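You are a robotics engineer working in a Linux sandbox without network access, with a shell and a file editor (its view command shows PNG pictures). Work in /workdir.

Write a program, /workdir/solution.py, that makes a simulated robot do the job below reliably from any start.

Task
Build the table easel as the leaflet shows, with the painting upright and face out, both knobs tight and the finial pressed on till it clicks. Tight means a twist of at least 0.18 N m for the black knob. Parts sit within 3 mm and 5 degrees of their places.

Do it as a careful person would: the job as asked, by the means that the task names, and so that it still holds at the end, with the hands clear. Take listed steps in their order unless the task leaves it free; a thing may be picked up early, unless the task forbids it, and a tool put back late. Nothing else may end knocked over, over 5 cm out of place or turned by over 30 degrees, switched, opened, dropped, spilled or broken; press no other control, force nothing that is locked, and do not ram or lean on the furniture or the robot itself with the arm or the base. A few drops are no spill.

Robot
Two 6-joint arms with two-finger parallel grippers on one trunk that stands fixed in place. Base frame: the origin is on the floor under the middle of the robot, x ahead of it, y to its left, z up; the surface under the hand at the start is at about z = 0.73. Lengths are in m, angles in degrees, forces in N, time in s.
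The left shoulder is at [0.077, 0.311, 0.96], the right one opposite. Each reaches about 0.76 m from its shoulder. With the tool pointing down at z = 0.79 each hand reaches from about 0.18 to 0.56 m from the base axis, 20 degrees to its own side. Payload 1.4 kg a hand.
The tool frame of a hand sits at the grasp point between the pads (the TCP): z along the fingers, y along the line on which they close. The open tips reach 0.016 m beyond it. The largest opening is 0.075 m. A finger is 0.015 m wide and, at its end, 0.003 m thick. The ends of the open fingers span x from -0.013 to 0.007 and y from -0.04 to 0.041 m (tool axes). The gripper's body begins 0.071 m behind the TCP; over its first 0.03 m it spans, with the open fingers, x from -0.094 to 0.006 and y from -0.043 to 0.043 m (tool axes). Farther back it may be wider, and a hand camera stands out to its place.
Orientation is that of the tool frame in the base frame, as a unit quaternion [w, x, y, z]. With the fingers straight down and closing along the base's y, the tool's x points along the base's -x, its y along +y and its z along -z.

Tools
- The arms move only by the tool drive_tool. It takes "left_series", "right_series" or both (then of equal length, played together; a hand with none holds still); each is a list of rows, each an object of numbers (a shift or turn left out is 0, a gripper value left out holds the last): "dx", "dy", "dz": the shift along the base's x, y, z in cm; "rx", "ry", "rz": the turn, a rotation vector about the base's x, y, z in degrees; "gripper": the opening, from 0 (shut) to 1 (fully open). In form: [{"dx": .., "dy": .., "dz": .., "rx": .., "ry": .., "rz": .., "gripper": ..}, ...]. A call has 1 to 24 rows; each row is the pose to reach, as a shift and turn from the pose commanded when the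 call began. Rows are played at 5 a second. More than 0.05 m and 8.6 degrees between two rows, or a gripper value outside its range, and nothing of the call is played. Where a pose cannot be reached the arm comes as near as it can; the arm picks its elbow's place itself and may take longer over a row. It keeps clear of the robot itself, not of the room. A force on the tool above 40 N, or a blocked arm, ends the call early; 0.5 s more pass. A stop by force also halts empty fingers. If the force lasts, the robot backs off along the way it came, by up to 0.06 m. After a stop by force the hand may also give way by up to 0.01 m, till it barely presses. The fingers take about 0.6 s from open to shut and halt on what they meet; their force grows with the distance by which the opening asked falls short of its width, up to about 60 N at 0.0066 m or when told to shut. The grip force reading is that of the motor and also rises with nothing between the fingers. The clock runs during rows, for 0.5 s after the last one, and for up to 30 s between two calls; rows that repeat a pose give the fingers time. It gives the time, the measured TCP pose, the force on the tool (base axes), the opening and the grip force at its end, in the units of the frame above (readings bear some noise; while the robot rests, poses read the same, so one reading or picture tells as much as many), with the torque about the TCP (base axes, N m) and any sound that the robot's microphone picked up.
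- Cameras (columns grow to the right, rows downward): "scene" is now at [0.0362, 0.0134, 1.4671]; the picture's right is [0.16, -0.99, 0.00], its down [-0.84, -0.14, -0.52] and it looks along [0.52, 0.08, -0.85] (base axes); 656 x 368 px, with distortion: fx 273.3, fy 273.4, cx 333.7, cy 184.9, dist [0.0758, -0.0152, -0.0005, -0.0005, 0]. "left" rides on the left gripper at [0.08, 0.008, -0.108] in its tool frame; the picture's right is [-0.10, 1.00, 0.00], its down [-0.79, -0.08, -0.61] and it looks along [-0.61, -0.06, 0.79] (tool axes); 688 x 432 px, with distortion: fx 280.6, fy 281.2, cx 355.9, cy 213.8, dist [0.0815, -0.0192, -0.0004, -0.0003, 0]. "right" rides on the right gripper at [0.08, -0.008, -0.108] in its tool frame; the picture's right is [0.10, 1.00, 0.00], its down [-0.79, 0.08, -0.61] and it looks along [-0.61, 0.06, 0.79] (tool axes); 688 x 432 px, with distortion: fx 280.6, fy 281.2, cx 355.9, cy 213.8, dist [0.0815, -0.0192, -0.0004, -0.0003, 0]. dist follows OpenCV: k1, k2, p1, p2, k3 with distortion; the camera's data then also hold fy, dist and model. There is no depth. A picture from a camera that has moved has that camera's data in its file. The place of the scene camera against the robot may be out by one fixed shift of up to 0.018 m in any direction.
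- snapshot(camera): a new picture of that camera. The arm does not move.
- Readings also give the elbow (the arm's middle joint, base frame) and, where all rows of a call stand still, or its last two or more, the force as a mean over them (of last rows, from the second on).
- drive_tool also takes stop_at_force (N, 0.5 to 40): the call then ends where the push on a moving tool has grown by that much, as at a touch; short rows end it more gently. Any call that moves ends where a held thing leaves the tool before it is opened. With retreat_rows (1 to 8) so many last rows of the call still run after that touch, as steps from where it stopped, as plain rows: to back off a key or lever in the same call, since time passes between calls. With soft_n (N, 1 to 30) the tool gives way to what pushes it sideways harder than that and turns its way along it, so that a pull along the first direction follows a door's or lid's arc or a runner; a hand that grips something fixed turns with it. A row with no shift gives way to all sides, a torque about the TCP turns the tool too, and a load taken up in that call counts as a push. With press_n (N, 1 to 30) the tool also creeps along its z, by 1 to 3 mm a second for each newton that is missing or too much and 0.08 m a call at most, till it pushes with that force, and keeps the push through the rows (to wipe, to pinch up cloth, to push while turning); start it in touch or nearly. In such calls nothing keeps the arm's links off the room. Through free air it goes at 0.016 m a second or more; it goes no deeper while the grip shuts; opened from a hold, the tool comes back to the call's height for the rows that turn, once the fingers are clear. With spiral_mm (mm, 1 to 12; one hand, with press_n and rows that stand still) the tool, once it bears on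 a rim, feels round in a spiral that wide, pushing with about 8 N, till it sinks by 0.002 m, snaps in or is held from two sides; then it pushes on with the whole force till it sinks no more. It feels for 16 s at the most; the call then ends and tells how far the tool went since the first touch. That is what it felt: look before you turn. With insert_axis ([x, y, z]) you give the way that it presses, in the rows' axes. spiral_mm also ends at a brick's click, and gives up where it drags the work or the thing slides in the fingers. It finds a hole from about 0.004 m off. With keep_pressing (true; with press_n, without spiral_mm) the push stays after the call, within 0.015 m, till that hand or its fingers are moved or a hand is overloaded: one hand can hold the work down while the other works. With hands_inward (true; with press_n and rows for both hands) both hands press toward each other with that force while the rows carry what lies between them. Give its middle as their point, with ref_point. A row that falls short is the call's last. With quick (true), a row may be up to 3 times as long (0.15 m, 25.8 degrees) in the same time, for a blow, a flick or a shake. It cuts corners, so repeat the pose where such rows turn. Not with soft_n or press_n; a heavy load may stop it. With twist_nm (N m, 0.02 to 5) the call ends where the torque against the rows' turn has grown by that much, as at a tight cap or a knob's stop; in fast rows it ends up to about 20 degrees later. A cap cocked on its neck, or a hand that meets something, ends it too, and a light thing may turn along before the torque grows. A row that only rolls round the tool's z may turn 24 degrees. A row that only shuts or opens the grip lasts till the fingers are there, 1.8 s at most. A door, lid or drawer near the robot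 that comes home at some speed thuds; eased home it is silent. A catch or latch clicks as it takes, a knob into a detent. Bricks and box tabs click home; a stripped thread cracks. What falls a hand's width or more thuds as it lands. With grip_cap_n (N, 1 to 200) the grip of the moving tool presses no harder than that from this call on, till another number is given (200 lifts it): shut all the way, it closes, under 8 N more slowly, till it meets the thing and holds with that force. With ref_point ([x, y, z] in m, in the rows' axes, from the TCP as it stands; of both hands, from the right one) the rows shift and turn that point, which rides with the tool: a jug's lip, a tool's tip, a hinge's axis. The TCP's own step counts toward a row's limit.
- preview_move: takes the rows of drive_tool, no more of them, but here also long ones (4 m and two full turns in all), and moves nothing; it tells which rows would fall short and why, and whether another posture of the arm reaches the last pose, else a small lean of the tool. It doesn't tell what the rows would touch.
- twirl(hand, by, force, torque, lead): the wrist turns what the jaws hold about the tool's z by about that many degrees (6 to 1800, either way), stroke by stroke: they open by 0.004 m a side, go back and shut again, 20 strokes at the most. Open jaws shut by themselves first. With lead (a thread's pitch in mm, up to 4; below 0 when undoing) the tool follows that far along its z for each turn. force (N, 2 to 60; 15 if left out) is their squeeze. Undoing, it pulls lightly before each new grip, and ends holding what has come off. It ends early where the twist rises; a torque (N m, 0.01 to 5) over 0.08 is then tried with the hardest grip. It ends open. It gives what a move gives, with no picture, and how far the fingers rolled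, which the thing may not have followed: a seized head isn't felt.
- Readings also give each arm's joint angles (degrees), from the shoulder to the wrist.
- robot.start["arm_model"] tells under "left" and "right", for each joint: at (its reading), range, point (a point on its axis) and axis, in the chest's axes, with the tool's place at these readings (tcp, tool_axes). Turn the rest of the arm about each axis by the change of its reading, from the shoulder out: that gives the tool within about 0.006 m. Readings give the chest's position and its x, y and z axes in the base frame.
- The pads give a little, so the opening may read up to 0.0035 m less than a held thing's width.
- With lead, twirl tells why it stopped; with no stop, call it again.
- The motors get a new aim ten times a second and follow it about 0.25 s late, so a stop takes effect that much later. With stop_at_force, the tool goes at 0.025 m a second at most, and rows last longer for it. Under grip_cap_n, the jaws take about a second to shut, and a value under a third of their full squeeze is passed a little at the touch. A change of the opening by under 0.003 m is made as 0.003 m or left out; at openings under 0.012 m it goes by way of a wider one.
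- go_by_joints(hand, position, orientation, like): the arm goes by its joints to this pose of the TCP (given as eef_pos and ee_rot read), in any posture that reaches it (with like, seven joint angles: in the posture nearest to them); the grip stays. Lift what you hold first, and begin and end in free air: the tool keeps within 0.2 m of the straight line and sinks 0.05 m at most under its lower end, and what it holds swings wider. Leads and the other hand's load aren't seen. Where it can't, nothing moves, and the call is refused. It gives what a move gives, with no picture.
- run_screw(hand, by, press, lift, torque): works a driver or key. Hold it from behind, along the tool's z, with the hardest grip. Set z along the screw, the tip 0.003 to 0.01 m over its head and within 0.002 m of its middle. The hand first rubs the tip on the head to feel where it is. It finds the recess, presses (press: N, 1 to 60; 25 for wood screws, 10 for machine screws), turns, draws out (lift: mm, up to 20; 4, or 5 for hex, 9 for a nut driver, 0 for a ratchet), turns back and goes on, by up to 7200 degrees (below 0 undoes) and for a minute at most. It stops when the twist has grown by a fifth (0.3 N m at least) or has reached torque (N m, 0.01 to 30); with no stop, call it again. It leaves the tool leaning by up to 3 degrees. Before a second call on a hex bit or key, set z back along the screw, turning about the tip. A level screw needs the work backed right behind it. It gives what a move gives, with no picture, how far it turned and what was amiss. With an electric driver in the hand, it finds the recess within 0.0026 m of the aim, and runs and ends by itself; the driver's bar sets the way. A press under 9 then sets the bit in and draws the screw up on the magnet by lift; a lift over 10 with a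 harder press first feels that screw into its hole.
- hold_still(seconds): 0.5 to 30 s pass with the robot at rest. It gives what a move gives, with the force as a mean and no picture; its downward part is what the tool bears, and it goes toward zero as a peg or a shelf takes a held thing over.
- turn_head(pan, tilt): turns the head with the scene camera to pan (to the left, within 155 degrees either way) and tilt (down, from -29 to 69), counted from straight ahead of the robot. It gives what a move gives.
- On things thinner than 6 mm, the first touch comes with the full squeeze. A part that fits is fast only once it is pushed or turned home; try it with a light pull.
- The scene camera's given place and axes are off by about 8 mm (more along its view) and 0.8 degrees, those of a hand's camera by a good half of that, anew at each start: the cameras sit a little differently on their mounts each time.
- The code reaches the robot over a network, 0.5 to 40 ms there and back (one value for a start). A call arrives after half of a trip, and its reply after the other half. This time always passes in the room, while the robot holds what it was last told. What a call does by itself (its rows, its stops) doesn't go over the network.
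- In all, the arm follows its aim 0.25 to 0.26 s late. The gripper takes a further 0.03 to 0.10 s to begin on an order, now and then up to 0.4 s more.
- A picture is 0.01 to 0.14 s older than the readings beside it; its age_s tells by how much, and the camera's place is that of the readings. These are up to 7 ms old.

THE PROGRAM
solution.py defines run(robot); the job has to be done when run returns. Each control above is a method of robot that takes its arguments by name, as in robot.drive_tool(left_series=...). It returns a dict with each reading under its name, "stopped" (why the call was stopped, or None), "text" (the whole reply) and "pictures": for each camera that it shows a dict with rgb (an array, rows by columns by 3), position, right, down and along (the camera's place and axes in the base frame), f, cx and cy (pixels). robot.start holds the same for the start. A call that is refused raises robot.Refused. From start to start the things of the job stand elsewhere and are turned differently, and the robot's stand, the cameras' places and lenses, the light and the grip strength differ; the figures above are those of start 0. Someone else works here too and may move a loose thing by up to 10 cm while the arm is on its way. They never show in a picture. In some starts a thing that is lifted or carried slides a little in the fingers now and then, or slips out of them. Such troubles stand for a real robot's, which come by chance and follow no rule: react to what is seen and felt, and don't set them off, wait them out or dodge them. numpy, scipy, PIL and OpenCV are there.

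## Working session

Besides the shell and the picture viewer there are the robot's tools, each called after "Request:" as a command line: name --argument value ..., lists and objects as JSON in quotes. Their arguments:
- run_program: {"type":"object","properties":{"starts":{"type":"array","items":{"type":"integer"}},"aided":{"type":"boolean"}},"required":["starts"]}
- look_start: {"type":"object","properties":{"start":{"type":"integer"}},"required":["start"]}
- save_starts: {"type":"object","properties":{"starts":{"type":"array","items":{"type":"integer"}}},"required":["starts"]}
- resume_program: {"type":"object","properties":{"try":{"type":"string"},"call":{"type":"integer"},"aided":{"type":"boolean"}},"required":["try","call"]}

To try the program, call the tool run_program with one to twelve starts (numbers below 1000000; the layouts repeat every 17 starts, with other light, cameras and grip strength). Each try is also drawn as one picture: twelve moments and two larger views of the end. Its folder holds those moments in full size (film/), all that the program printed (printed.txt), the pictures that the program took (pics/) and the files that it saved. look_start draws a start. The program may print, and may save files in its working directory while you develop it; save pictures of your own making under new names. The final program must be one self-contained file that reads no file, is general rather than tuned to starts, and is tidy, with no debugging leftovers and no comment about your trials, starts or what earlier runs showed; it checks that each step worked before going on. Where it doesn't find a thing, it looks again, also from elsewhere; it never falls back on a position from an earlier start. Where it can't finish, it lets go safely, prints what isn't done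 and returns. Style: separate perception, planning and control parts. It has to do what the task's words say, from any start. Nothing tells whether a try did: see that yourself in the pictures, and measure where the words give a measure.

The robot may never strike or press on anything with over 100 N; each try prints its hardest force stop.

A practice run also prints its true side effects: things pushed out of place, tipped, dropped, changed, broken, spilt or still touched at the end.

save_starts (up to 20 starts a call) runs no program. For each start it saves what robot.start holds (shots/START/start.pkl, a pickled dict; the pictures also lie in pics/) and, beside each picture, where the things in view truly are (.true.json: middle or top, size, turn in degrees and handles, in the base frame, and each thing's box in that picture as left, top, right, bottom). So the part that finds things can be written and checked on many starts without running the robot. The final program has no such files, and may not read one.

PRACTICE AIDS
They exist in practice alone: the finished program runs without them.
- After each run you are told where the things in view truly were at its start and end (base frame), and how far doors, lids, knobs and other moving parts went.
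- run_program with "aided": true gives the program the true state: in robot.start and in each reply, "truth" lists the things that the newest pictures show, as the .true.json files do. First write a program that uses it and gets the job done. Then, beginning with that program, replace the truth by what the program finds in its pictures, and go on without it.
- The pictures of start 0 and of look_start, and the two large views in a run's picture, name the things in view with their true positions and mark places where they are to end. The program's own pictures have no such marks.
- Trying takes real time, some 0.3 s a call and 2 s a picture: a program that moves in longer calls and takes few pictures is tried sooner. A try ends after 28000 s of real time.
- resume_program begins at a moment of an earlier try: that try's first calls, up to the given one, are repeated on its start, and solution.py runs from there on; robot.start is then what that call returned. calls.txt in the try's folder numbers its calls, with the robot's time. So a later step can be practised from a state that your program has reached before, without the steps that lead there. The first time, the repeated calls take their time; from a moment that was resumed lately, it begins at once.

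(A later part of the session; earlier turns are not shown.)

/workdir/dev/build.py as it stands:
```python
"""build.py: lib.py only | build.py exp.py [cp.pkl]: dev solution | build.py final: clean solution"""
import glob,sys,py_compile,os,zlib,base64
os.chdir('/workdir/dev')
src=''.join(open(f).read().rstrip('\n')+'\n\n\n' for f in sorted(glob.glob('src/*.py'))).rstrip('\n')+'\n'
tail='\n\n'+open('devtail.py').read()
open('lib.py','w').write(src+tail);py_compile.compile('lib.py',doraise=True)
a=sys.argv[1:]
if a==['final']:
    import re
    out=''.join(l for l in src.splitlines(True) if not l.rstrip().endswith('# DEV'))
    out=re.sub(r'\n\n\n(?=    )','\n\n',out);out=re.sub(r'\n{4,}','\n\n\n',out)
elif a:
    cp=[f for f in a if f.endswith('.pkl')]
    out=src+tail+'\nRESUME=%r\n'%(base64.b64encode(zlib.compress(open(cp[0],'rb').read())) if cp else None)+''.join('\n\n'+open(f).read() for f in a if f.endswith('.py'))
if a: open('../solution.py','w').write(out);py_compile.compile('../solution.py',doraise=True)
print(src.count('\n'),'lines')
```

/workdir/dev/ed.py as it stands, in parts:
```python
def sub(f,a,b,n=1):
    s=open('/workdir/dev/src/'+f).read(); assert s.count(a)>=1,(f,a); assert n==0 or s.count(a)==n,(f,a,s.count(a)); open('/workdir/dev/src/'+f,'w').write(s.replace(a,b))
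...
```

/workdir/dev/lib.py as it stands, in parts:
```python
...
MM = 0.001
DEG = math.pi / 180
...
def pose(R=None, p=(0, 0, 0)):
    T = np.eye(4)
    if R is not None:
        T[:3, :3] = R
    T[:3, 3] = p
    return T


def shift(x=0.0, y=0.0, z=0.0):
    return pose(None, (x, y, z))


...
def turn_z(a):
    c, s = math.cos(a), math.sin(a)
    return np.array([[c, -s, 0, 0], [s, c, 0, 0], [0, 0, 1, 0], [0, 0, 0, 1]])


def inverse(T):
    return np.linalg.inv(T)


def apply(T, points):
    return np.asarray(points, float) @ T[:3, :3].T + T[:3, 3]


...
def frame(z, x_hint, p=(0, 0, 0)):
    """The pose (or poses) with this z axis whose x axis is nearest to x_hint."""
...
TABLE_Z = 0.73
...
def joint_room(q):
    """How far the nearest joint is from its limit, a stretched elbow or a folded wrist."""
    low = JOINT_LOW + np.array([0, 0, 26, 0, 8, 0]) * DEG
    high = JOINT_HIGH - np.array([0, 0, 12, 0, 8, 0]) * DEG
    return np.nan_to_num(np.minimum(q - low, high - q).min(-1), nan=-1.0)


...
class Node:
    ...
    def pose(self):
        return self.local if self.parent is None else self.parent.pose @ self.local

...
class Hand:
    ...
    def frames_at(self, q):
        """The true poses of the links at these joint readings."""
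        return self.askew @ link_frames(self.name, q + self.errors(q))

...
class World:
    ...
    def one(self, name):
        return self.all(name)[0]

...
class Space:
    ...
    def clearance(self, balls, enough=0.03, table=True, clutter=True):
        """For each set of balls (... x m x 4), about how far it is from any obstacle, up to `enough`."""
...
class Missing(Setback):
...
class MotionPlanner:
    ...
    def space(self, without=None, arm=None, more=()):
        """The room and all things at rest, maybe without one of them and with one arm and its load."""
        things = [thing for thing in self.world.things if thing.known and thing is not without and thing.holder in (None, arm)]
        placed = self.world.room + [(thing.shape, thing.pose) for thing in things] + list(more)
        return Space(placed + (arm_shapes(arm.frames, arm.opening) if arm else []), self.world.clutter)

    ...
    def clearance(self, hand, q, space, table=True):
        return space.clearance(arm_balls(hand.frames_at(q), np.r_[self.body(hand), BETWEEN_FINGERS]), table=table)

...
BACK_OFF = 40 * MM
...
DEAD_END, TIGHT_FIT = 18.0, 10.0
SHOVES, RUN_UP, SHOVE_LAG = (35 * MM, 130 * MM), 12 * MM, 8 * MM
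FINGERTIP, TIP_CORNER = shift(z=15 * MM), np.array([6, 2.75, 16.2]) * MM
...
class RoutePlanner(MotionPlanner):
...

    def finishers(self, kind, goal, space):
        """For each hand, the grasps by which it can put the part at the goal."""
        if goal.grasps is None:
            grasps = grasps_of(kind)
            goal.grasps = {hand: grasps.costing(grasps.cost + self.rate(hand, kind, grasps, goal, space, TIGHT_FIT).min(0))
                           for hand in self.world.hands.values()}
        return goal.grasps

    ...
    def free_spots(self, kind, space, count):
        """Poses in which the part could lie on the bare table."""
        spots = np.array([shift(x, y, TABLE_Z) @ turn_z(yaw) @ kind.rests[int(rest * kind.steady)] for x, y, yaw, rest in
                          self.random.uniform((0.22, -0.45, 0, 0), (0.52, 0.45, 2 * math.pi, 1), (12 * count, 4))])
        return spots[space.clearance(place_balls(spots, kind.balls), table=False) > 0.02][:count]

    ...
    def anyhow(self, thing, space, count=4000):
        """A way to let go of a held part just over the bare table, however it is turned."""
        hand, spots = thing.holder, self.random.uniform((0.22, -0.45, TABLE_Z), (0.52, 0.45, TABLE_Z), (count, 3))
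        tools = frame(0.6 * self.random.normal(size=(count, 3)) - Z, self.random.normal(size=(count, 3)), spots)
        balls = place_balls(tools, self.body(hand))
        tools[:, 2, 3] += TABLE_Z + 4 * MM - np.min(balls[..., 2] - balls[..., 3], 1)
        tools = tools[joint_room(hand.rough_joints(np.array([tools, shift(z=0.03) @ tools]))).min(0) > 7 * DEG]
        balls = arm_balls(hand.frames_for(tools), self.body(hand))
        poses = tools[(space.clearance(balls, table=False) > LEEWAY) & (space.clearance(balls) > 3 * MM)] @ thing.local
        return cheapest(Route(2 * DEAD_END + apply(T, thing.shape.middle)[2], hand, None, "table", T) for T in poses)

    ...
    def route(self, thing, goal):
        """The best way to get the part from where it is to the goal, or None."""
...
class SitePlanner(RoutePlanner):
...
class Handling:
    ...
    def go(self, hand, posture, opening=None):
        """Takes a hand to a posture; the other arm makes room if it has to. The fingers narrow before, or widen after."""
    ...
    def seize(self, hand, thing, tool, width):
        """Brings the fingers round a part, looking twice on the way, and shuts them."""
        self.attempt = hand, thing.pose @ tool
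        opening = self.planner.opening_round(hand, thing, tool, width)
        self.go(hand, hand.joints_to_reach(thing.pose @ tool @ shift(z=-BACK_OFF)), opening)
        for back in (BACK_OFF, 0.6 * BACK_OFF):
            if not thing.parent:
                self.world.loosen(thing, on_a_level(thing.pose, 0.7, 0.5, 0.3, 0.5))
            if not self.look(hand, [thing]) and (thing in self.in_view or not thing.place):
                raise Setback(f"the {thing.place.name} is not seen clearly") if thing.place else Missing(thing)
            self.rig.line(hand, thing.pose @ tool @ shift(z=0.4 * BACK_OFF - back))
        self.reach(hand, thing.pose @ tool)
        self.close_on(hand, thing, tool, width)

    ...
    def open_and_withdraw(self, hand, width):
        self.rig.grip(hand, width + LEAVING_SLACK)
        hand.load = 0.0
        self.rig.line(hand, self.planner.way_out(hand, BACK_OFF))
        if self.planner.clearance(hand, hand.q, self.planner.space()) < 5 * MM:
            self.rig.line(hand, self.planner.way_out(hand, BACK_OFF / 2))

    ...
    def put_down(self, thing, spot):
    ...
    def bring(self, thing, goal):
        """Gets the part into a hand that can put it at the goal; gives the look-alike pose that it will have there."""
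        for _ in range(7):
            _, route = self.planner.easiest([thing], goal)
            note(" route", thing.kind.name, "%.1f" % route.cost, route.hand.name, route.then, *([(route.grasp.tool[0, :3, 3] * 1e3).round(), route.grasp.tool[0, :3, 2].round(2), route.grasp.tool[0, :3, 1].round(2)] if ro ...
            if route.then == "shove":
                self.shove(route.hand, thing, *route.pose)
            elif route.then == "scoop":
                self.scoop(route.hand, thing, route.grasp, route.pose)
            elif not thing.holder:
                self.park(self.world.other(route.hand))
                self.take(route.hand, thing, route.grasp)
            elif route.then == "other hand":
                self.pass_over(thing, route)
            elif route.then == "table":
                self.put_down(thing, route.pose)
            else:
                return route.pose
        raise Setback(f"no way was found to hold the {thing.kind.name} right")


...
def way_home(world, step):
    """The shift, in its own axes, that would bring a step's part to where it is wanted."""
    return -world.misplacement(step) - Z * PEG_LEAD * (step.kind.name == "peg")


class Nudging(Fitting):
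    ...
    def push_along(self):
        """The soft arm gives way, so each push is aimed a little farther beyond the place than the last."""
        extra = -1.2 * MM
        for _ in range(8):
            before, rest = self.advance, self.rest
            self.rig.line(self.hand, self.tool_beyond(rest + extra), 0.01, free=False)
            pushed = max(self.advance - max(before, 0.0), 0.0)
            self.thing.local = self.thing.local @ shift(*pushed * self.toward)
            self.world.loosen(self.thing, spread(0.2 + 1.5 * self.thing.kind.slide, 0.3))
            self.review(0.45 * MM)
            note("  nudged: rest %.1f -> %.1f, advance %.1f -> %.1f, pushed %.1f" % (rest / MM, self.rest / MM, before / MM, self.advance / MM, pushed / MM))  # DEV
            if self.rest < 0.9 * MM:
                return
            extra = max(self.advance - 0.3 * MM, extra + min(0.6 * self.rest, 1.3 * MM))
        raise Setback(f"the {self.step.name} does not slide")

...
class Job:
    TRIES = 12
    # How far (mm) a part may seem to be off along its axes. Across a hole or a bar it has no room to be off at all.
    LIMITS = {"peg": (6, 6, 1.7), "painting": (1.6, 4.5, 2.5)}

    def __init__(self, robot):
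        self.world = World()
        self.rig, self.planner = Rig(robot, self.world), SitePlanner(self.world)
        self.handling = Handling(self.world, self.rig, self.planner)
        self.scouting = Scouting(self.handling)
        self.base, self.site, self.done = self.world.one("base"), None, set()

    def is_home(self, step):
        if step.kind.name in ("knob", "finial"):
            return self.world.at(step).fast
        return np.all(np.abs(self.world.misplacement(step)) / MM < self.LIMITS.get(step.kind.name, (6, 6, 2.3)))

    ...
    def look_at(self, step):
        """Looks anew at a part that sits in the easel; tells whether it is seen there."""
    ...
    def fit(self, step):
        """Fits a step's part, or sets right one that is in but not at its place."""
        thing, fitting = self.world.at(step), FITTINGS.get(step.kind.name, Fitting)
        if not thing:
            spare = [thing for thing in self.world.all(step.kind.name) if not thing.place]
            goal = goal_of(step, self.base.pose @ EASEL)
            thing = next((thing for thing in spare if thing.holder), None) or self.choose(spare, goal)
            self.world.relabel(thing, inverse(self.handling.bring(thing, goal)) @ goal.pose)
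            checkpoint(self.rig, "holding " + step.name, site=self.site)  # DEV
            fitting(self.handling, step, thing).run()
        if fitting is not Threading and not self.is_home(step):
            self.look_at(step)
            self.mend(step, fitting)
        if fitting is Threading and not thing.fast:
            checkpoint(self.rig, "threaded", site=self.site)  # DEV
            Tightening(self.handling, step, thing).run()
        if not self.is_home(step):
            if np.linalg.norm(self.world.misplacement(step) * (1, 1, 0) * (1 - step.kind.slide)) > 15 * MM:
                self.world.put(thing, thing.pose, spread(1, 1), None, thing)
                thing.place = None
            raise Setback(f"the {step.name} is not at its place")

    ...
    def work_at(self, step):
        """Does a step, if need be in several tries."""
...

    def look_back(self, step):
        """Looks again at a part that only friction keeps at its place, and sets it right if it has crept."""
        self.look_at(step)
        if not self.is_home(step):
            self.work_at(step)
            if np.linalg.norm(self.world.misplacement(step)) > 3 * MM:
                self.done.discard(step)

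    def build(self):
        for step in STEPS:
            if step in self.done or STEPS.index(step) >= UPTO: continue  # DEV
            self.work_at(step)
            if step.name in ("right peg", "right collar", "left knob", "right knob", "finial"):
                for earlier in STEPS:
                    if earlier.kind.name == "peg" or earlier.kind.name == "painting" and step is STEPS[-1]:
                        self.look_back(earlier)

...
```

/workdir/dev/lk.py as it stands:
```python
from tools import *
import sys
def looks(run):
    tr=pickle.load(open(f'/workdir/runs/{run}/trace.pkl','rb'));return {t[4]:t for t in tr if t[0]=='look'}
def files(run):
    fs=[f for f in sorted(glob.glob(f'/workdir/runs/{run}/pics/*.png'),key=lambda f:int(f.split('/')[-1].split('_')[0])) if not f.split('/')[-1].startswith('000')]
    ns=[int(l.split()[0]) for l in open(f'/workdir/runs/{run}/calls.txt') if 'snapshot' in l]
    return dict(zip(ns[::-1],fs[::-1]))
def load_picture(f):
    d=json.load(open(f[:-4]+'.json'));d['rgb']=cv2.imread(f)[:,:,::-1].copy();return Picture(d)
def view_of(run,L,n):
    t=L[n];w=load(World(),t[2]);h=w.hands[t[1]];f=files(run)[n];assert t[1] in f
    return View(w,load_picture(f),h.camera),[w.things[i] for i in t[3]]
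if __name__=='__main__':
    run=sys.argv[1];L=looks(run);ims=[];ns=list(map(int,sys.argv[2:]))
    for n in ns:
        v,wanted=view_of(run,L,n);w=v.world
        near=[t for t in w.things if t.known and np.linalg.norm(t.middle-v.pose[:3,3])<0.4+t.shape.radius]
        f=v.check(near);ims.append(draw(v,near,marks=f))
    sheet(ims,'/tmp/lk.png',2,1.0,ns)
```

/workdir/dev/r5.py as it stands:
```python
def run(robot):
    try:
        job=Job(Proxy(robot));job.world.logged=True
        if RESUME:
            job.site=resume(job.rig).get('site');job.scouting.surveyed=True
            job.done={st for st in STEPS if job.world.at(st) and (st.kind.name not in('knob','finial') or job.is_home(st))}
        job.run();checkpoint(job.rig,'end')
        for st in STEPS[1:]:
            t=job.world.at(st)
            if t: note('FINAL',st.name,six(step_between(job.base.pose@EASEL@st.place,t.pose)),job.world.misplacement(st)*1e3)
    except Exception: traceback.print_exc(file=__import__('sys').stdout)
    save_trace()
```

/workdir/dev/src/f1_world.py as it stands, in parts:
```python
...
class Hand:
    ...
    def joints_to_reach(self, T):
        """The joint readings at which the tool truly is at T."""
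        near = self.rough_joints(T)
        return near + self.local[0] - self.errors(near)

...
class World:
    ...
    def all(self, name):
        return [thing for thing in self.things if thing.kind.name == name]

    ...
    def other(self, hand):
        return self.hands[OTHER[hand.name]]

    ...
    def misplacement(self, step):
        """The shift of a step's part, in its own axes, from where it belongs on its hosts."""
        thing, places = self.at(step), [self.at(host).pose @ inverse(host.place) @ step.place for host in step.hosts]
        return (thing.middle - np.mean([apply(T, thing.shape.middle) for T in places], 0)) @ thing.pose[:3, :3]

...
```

```bash
cd /workdir/dev; cp -r src /tmp/src_before_041; cat > e1.py <<'E'
from ed import *
sub('j_routes','''SHOVES, RUN_UP,''','''SPOTS_LOW, SPOTS_HIGH = (0.24, -0.44, TABLE_Z), (0.52, 0.44, TABLE_Z)
SHOVES, RUN_UP,''')
sub('j_routes','''        spots = np.array([shift(x, y, TABLE_Z) @ turn_z(yaw) @ kind.rests[int(rest * kind.steady)] for x, y, yaw, rest in
                          self.random.uniform((0.22, -0.45, 0, 0), (0.52, 0.45, 2 * math.pi, 1), (12 * count, 4))])''',
'''        spots = np.array([shift(*spot) @ turn_z(yaw) @ kind.rests[int(rest * kind.steady)] for *spot, yaw, rest in
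                          self.random.uniform((*SPOTS_LOW, 0, 0), (*SPOTS_HIGH, 2 * math.pi, 1), (30 * count, 5))])''')
sub('j_routes','''        hand, spots = thing.holder, self.random.uniform((0.22, -0.45, TABLE_Z), (0.52, 0.45, TABLE_Z), (count, 3))
        tools = frame(0.6 * self.random.normal(size=(count, 3)) - Z, self.random.normal(size=(count, 3)), spots)
''','''        hand, spots = thing.holder, self.random.uniform(SPOTS_LOW, SPOTS_HIGH, (count, 3))
        tools = frame(0.6 * self.random.normal(size=(count, 3)) - Z, self.random.normal(size=(count, 3)), spots)
        tools = tools @ shift(*-apply(thing.local, thing.shape.middle))
''')
sub('j_routes','''hand, None, "table", T) for T in poses)''','''hand, None, "anyhow", T) for T in poses)''')
sub('j_routes','''    def finishers(self''','''    def entry_posture(self, hand, tool):
        """The posture from which the fingers go straight round a part: far enough back for their tips to be clear of it."""
        backs = BACK_OFF + np.arange(5) * 10 * MM
        postures = hand.joints_to_reach(np.array([tool @ shift(z=-back) for back in backs]))
        postures = postures[:1 + np.cumprod(joint_room(postures[1:]) > 3 * DEG).sum()]
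        if len(postures) == 1:
            return postures[0]
        gaps = self.clearance(hand, postures, self.space(arm=self.world.other(hand)))
        return postures[np.argmax(np.minimum(gaps, 10 * MM) - 0.1 * backs[:len(postures)])]

    def finishers(self''')
sub('l1_skills','''self.go(hand, hand.joints_to_reach(thing.pose @ tool @ shift(z=-BACK_OFF)), opening)''','''self.go(hand, self.planner.entry_posture(hand, thing.pose @ tool), opening)''')
sub('l1_skills','''self.planner.clearance(hand, hand.q, self.planner.space()) < 5 * MM''','''self.planner.clearance(hand, hand.q, self.planner.space(arm=self.world.other(hand))) < 5 * MM''')
sub('l1_skills','''                self.put_down(thing, route.pose)
            else:''','''                self.put_down(thing, route.pose)
            elif route.then == "anyhow":
                self.put_down(thing, route.pose)
                raise Missing(thing, "may have tipped over on the table")
            else:''')
sub('n_job','''"painting": (1.6, 4.5, 2.5)}''','''"painting": (1.3, 4.5, 2.5)}''')
sub('n_job','''    def is_home(self, step):''','''    def is_home(self, step, slack=0.0):''')
sub('n_job','''np.all(np.abs(self.world.misplacement(step)) / MM < self.LIMITS''','''np.all((np.abs(way_home(self.world, step)) - slack) / MM < self.LIMITS''')
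sub('n_job','''    def look_back(self, step):''','''    def look_back(self, step, slack):''')
sub('n_job','''        self.look_at(step)
        if not self.is_home(step):
            self.work_at(step)''','''        self.look_at(step)
        if not self.is_home(step, slack):
            self.work_at(step)''')
sub('n_job','''self.look_back(earlier)''','''self.look_back(earlier, 0.0 if step.name in ("right peg", "finial") else 0.6 * MM)''')
sub('m_fitting','''if self.rest < 0.9 * MM:''','''if self.rest < 0.7 * MM:''')
E
python e1.py; python build.py r5.py; grep -h "FINAL" ../runs/04*/log.txt ../runs/038*/log.txt ../runs/039*/log.txt | grep -E "peg|painting" | cut -c1-120; grep -n "def misplacement" -A12 src/f1_world.py; grep -n "def joints_to_reach" -B2 -A14 src/f1_world.py
```

```text
4099 lines
2085.7 FINAL left peg [0.3 0.0 1.5|0.1 -1.0 -0.0] [0.37 0.1  1.59]
2085.7 FINAL right peg [0.3 0.0 0.1|0.1 0.7 -0.1] [ 0.47  0.01 -0.05]
2085.7 FINAL painting [-2.1 -0.4 -1.2|-0.4 0.4 -0.4] [-1.5   0.3  -0.48]
2001.0 FINAL left peg [-0.2 0.1 0.5|0.5 -0.1 0.2] [0.11 0.03 0.4 ]
2001.0 FINAL right peg [-0.6 0.2 1.5|0.4 0.9 0.1] [-0.37  0.55  1.6 ]
2001.0 FINAL painting [0.3 0.8 -1.1|0.4 -0.2 0.3] [ 0.5   0.55 -0.59]
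1890.1 FINAL left peg [-0.0 -0.1 0.3|1.1 -0.6 0.1] [-0.1   0.28  0.32]
1890.1 FINAL right peg [-0.2 -0.3 1.3|-0.0 0.5 0.0] [0.19 0.12 0.94]
1890.1 FINAL painting [1.3 0.7 -1.1|0.2 0.3 -0.2] [ 1.55  1.72 -0.57]
2017.6 FINAL left peg [0.3 -0.1 1.6|-0.1 -0.0 0.1] [0.22 0.06 1.47]
2017.6 FINAL right peg [-0.2 -0.0 0.6|0.1 0.8 0.1] [0.12 0.11 0.55]
2017.6 FINAL painting [-0.2 0.6 -1.4|-0.1 -0.1 0.2] [-0.29  1.98 -0.62]
2268.8 FINAL left peg [0.2 0.2 0.5|0.0 1.5 -0.1] [0.35 0.38 0.45]
2268.8 FINAL right peg [-0.4 0.2 0.1|-0.1 0.6 0.1] [-0.04  0.45 -0.84]
2268.8 FINAL painting [-0.9 0.1 -0.9|0.0 -0.1 -0.3] [-0.63  0.18 -0.72]
1946.9 FINAL left peg [-0.3 0.1 0.7|-0.1 0.9 -0.0] [0.   0.23 0.56]
1946.9 FINAL right peg [0.0 0.1 1.5|-0.2 -0.4 -0.7] [-0.04  0.2   1.45]
1946.9 FINAL painting [-0.2 0.1 -1.1|-0.2 0.0 -0.2] [ 0.2   2.29 -0.01]
2167.0 FINAL left peg [0.1 0.6 0.7|0.1 -0.1 -0.6] [0.18 0.69 0.8 ]
2167.0 FINAL right peg [-0.4 0.2 -0.8|-0.4 0.0 -0.8] [-0.16 -0.03 -0.73]
2167.0 FINAL painting [-0.2 -0.0 -0.4|-0.6 0.7 0.2] [0.28 1.3  0.44]
2268.7 FINAL left peg [0.3 -0.3 0.6|-0.5 -0.4 0.1] [ 0.57 -0.21  0.29]
2268.7 FINAL right peg [-0.1 0.4 1.3|0.0 -0.8 0.2] [0.33 0.2  0.81]
2268.7 FINAL painting [-0.3 0.1 -0.8|0.1 0.0 0.2] [-0.76 -0.04 -0.14]
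2480.4 FINAL left peg [-0.6 0.2 -0.7|-0.4 -0.5 -0.1] [-0.25  0.46 -0.53]
2480.4 FINAL right peg [0.2 -0.4 1.5|0.1 0.3 -0.2] [ 0.43 -0.17  1.68]
2480.4 FINAL painting [0.2 -0.1 -1.5|0.1 -0.3 0.2] [ 0.46  0.21 -0.88]
195:    def misplacement(self, step):
196-        """The shift of a step's part, in its own axes, from where it belongs on its hosts."""
197-        thing, places = self.at(step), [self.at(host).pose @ inverse(host.place) @ step.place for host in step.hosts]
198-        return (thing.middle - np.mean([apply(T, thing.shape.middle) for T in places], 0)) @ thing.pose[:3, :3]
199-
200-    def held_by(self, hand):
201-        return next((thing for thing in self.things if thing.parent is hand), None)
202-
203-    def values(self):
204-        return [node.local for node in self.nodes]
205-
206-    def restore(self, values):
207-        for node, local in zip(self.nodes, values):
130-        return joints_for(self.name, inverse(self.askew) @ T) - self.local[0]
131-
132:    def joints_to_reach(self, T):
133-        """The joint readings at which the tool truly is at T."""
134-        near = self.rough_joints(T)
135-        return near + self.local[0] - self.errors(near)
136-
137-    def _now(self):
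138-        key = (self.q.tobytes(), self.came_from.tobytes(), self.local.tobytes(), self.shoulder.local.tobytes(), self.load)
139-        if key != self._cache[0]:
140-            terms = self.terms(self.q, self.came_from)
141-            true = self.q + np.sum(terms * self.local, 0)
142-            self._cache = key, self.askew @ link_frames(self.name, true), (jacobian(self.name, true)[:, None] * terms).reshape(6, -1)
143-        return self._cache
144-
145-    @property
146-    def frames(self):Traceback (most recent call last):
  File "/workdir/dev/e1.py", line 2, in <module>
    sub('j_routes','''SHOVES, RUN_UP,''','''SPOTS_LOW, SPOTS_HIGH = (0.24, -0.44, TABLE_Z), (0.52, 0.44, TABLE_Z)
    ~~~^^^^^^^^^^^^^^^^^^^^^^^^^^^^^^^^^^^^^^^^^^^^^^^^^^^^^^^^^^^^^^^^^^^^^^^^^^^^^^^^^^^^^^^^^^^^^^^^^^^^^^^^^^
    SHOVES, RUN_UP,''')
    ^^^^^^^^^^^^^^^^^^^
  File "/workdir/dev/ed.py", line 2, in sub
    s=open('/workdir/dev/src/'+f).read(); assert s.count(a)>=1,(f,a); assert n==0 or s.count(a)==n,(f,a,s.count(a)); open('/workdir/dev/src/'+f,'w').write(s.replace(a,b))
      ~~~~^^^^^^^^^^^^^^^^^^^^^^^
FileNotFoundError: [Errno 2] No such file or directory: '/workdir/dev/src/j_routes'
```

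```bash
cd /workdir/dev; sed -i -E "s/^sub\('([a-z0-9_]+)',/sub('\1.py',/" e1.py; python e1.py; python build.py r5.py; python lint.py | grep -v "UNDEFINED .* top"; cat > t1.py <<'E'
from lk import *
run='040_start91';L=looks(run)
v,_=view_of(run,L,309);w=v.world;l,r=w.hands['left'],w.hands['right'];t=w.one('ledge');P=SitePlanner(w)
v2,_=view_of(run,L,312);tool=v2.world.hands['right'].pose@shift(z=BACK_OFF)
q=P.entry_posture(r,tool);print((inverse(tool)@r.frames_at(q)[6])[:3,3].round(4))
far=shift(2,0,0)@tool;print(P.entry_posture(r,far))
sp=P.space(without=t);t0=time.time();a=P.anyhow(t,sp);print(a.then,a.pose.round(3),time.time()-t0)
t0=time.time();print(len(P.free_spots(t.kind,sp,150)),time.time()-t0)
E
python t1.py
```

```text
4114 lines
unused top time 4117
twice run
attr never read truth [4153, 4158]
attr never read logged [4200]
unused local lambda 4185 {'n'}
unused local lambda 4186 {'n', 'w'}
unused local lambda 4187 {'n', 'w'}
unused local lambda 4188 {'n', 'w'}
long 1892 155
long 1907 152
long 1971 154
long 3124 280
long 3274 288
long 3402 143
long 3476 419
long 3622 151
long 3750 164
long 3826 194
long 3933 143
long 4126 162
long 4145 166
long 4154 138
long 4159 155
long 4164 211
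long 4179 228
long 4185 164
[ 0.   -0.   -0.07]
[nan nan nan nan nan nan]
anyhow [[-0.14  0.95 -0.29  0.3 ]
 [-0.99 -0.14  0.03 -0.17]
 [-0.02  0.29  0.96  0.75]
 [ 0.    0.    0.    1.  ]] 0.11652374267578125
150 0.14023590087890625
```

Request:
run_program --starts '[96,97,98,99]'

```text
start 96: the program ran to its end; ended at 2219 s after 1092 calls; force stops 0; side effects: none; picture: runs/041_start96/film.png
truly, at the start (base frame, m): easel base middle [0.544, 0.04, 0.756], turned -88.0 degrees; easel upright middle [0.577, 0.199, 0.752], turned -89.0 degrees; stop peg middle [0.483, -0.159, 0.749], turned -90.0 degrees; brass collar middle [0.54, -0.229, 0.74], turned -132.0 degrees; easel upright middle [0.576, 0.253, 0.752], turned -89.0 degrees; stop peg middle [0.483, -0.209, 0.749], turned -90.0 degrees; brass collar middle [0.56, -0.292, 0.74], turned -147.0 degrees; easel mast middle [0.577, 0.309, 0.752], turned -89.0 degrees; easel ledge middle [0.635, 0.444, 0.753], turned 173.0 degrees; top rail middle [0.57, 0.372, 0.751], turned 1.0 degrees; landscape painting middle [0.583, -0.359, 0.791], turned 180.0 degrees; canvas holder middle [0.68, -0.189, 0.746], turned 90.0 degrees; black knob middle [0.545, -0.407, 0.742], turned -81.0 degrees; black knob middle [0.635, -0.27, 0.744], turned 77.0 degrees; walnut finial middle [0.636, -0.319, 0.747], turned 141.0 degrees; shipping label middle [0.433, 0.611, 0.805], turned -90.0 degrees
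truly, at the end (base frame, m): easel base middle [0.335, 0.031, 0.756], turned 167.0 degrees; easel upright middle [0.394, -0.006, 0.869], turned -13.0 degrees; easel upright middle [0.266, 0.023, 0.869], turned -13.0 degrees; stop peg middle [0.397, 0.005, 0.799], turned -11.0 degrees; easel mast middle [0.33, 0.007, 0.87], turned 167.0 degrees; easel ledge middle [0.334, 0.025, 0.815], turned 167.0 degrees; top rail middle [0.326, -0.01, 0.968], turned -13.0 degrees; landscape painting middle [0.333, 0.023, 0.874], turned 167.0 degrees; canvas holder middle [0.329, 0.004, 0.931], turned 167.0 degrees; black knob middle [0.261, 0.001, 0.992], turned 92.0 degrees; black knob middle [0.389, -0.027, 0.992], turned 172.0 degrees; walnut finial middle [0.325, -0.016, 1.001], turned -76.0 degrees; shipping label middle [0.433, 0.611, 0.805], turned -90.0 degrees; label feeder middle [0.459, 0.611, 0.767], turned -90.0 degrees; red team shirt middle [0.566, -0.539, 0.765], its own corners (two of the hem, then the upper outer ends) [[0.486, -0.533, 0.732], [0.565, -0.513, 0.731], [0.584, -0.637, 0.731], [0.506, -0.466, 0.733]], the middle of its top edge [0.658, -0.591, 0.732], 18% lying open; ribbed parts board middle [0.571, 0.327, 0.737], turned -89.0 degrees
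right peg: the right peg is not at its place
right knob: the knob is not where it was
The easel is built.

start 97: the program ran to its end; ended at 2039 s after 984 calls; force stops 1, the hardest at 40 N; side effects: none; picture: runs/041_start97/film.png
truly, at the start (base frame, m): easel base middle [0.453, 0.021, 0.756], turned -86.0 degrees; easel upright middle [0.544, 0.168, 0.752], turned -90.0 degrees; stop peg middle [0.438, -0.153, 0.749], turned -93.0 degrees; brass collar middle [0.409, -0.289, 0.74], turned 146.0 degrees; easel upright middle [0.545, 0.222, 0.752], turned -90.0 degrees; stop peg middle [0.436, -0.203, 0.749], turned -93.0 degrees; brass collar middle [0.497, -0.315, 0.74], turned -72.0 degrees; easel mast middle [0.546, 0.278, 0.752], turned -90.0 degrees; easel ledge middle [0.616, 0.458, 0.749], turned -24.0 degrees; top rail middle [0.479, 0.424, 0.743], turned 92.0 degrees; landscape painting middle [0.528, -0.357, 0.791], turned 177.0 degrees; canvas holder middle [0.633, -0.192, 0.746], turned 87.0 degrees; black knob middle [0.564, -0.293, 0.744], turned -113.0 degrees; black knob middle [0.393, -0.374, 0.744], turned 126.0 degrees; walnut finial middle [0.561, -0.222, 0.747], turned 72.0 degrees; fittings board middle [0.533, -0.258, 0.745], turned -93.0 degrees
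truly, at the end (base frame, m): easel base middle [0.415, 0.002, 0.756], turned -168.0 degrees; easel upright middle [0.485, -0.009, 0.869], turned -168.0 degrees; stop peg middle [0.482, 0.003, 0.799], turned -162.0 degrees; brass collar middle [0.584, 0.031, 0.739], turned -115.0 degrees; easel upright middle [0.355, -0.035, 0.869], turned -168.0 degrees; stop peg middle [0.353, -0.023, 0.798], turned -175.0 degrees; easel mast middle [0.42, -0.022, 0.87], turned -168.0 degrees; easel ledge middle [0.417, -0.004, 0.815], turned -169.0 degrees; top rail middle [0.424, -0.04, 0.968], turned -169.0 degrees; landscape painting middle [0.417, -0.006, 0.874], turned -169.0 degrees; canvas holder middle [0.421, -0.026, 0.931], turned -168.0 degrees; black knob middle [0.36, -0.057, 0.992], turned -105.0 degrees; black knob middle [0.489, -0.031, 0.992], turned -81.0 degrees; walnut finial middle [0.426, -0.046, 1.001], turned -179.0 degrees; shipping label middle [0.383, 0.611, 0.805], turned -90.0 degrees; label feeder middle [0.409, 0.611, 0.767], turned -90.0 degrees
ledge: the ledge had to be pushed within reach
ledge: the ledge seems to be out of reach
ledge: the ledge seems to be out of reach
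ledge: the ledge had to be pushed within reach
rail: the left arm was stopped: stopped in row 6 (left hand): the force on the tool passed its limit at 40 N (the readings are from after the stop); the commanded pose is now the measured one
The easel is built.

start 98: the program ran to its end; ended at 2116 s after 1039 calls; force stops 0; side effects: none; picture: runs/041_start98/film.png
truly, at the start (base frame, m): easel base middle [0.455, -0.029, 0.756], turned -88.0 degrees; easel upright middle [0.566, 0.131, 0.752], turned -83.0 degrees; stop peg middle [0.435, -0.189, 0.749], turned -92.0 degrees; brass collar middle [0.51, -0.192, 0.74], turned -92.0 degrees; easel upright middle [0.56, 0.185, 0.752], turned -83.0 degrees; stop peg middle [0.433, -0.239, 0.749], turned -92.0 degrees; brass collar middle [0.517, -0.285, 0.74], turned -152.0 degrees; easel mast middle [0.555, 0.241, 0.752], turned -83.0 degrees; easel ledge middle [0.553, 0.411, 0.754], turned -145.0 degrees; top rail middle [0.541, 0.302, 0.751], turned 7.0 degrees; landscape painting middle [0.528, -0.393, 0.791], turned 178.0 degrees; canvas holder middle [0.631, -0.226, 0.746], turned 88.0 degrees; black knob middle [0.579, -0.288, 0.744], turned 78.0 degrees; black knob middle [0.509, -0.456, 0.738], turned 62.0 degrees; walnut finial middle [0.327, -0.283, 0.741], turned 16.0 degrees; shipping label middle [0.383, 0.561, 0.805], turned -90.0 degrees
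truly, at the end (base frame, m): easel base middle [0.396, -0.029, 0.756], turned 179.0 degrees; easel upright middle [0.462, -0.054, 0.869], turned 179.0 degrees; stop peg middle [0.462, -0.04, 0.799], turned -175.0 degrees; brass collar middle [0.196, 0.07, 0.734], turned 0.0 degrees; easel upright middle [0.33, -0.052, 0.869], turned 179.0 degrees; stop peg middle [0.33, -0.039, 0.799], turned 173.0 degrees; easel mast middle [0.396, -0.054, 0.87], turned 179.0 degrees; easel ledge middle [0.396, -0.035, 0.815], turned 180.0 degrees; top rail middle [0.395, -0.072, 0.968], turned -1.0 degrees; landscape painting middle [0.396, -0.037, 0.874], turned 180.0 degrees; canvas holder middle [0.395, -0.057, 0.93], turned 180.0 degrees; black knob middle [0.462, -0.077, 0.992], turned -171.0 degrees; black knob middle [0.33, -0.074, 0.992], turned -135.0 degrees; walnut finial middle [0.395, -0.078, 1.001], turned 173.0 degrees; shipping label middle [0.383, 0.561, 0.805], turned -90.0 degrees; label feeder middle [0.409, 0.561, 0.767], turned -90.0 degrees
ledge: the ledge had to be pushed within reach
The easel is built.

start 99: the program ran to its end; ended at 2333 s after 1163 calls; force stops 0; side effects: none; picture: runs/041_start99/film.png
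truly, at the start (base frame, m): easel base middle [0.5, 0.068, 0.756], turned -90.0 degrees; easel upright middle [0.562, 0.225, 0.752], turned -88.0 degrees; stop peg middle [0.432, -0.092, 0.749], turned -91.0 degrees; brass collar middle [0.523, -0.228, 0.74], turned -159.0 degrees; easel upright middle [0.561, 0.279, 0.752], turned -88.0 degrees; stop peg middle [0.431, -0.142, 0.749], turned -91.0 degrees; brass collar middle [0.552, -0.353, 0.734], turned -160.0 degrees; easel mast middle [0.56, 0.335, 0.752], turned -88.0 degrees; easel ledge middle [0.539, 0.5, 0.754], turned -24.0 degrees; top rail middle [0.551, 0.397, 0.751], turned 2.0 degrees; landscape painting middle [0.527, -0.294, 0.791], turned 179.0 degrees; canvas holder middle [0.628, -0.126, 0.746], turned 89.0 degrees; black knob middle [0.387, -0.221, 0.744], turned 134.0 degrees; black knob middle [0.448, -0.358, 0.738], turned 21.0 degrees; walnut finial middle [0.523, -0.167, 0.747], turned 75.0 degrees; red team shirt middle [0.516, -0.489, 0.765], its own corners (two of the hem, then the upper outer ends) [[0.436, -0.483, 0.732], [0.515, -0.463, 0.731], [0.534, -0.587, 0.731], [0.456, -0.416, 0.733]], the middle of its top edge [0.608, -0.541, 0.732], 18% lying open
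truly, at the end (base frame, m): easel base middle [0.415, 0.069, 0.756], turned 168.0 degrees; easel upright middle [0.345, 0.058, 0.869], turned 168.0 degrees; stop peg middle [0.477, 0.044, 0.799], turned -150.0 degrees; easel upright middle [0.474, 0.032, 0.869], turned -12.0 degrees; easel mast middle [0.41, 0.045, 0.87], turned 168.0 degrees; easel ledge middle [0.414, 0.063, 0.815], turned 168.0 degrees; top rail middle [0.406, 0.027, 0.968], turned -12.0 degrees; landscape painting middle [0.414, 0.06, 0.874], turned 168.0 degrees; canvas holder middle [0.41, 0.041, 0.93], turned 168.0 degrees; black knob middle [0.47, 0.01, 0.992], turned -158.0 degrees; black knob middle [0.341, 0.036, 0.992], turned -154.0 degrees; walnut finial middle [0.405, 0.02, 1.001], turned -100.0 degrees; shipping label middle [0.383, 0.661, 0.805], turned -90.0 degrees; red team shirt middle [0.516, -0.489, 0.765], its own corners (two of the hem, then the upper outer ends) [[0.436, -0.483, 0.732], [0.515, -0.463, 0.731], [0.534, -0.587, 0.731], [0.456, -0.416, 0.733]], the middle of its top edge [0.608, -0.541, 0.732], 18% lying open; label feeder middle [0.409, 0.661, 0.767], turned -90.0 degrees; ribbed parts board middle [0.553, 0.352, 0.737], turned -88.0 degrees
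left knob: the left knob does not take the thread
left knob: the left knob does not take the thread
left knob: the right arm did not get where it was sent
The easel is built.
```

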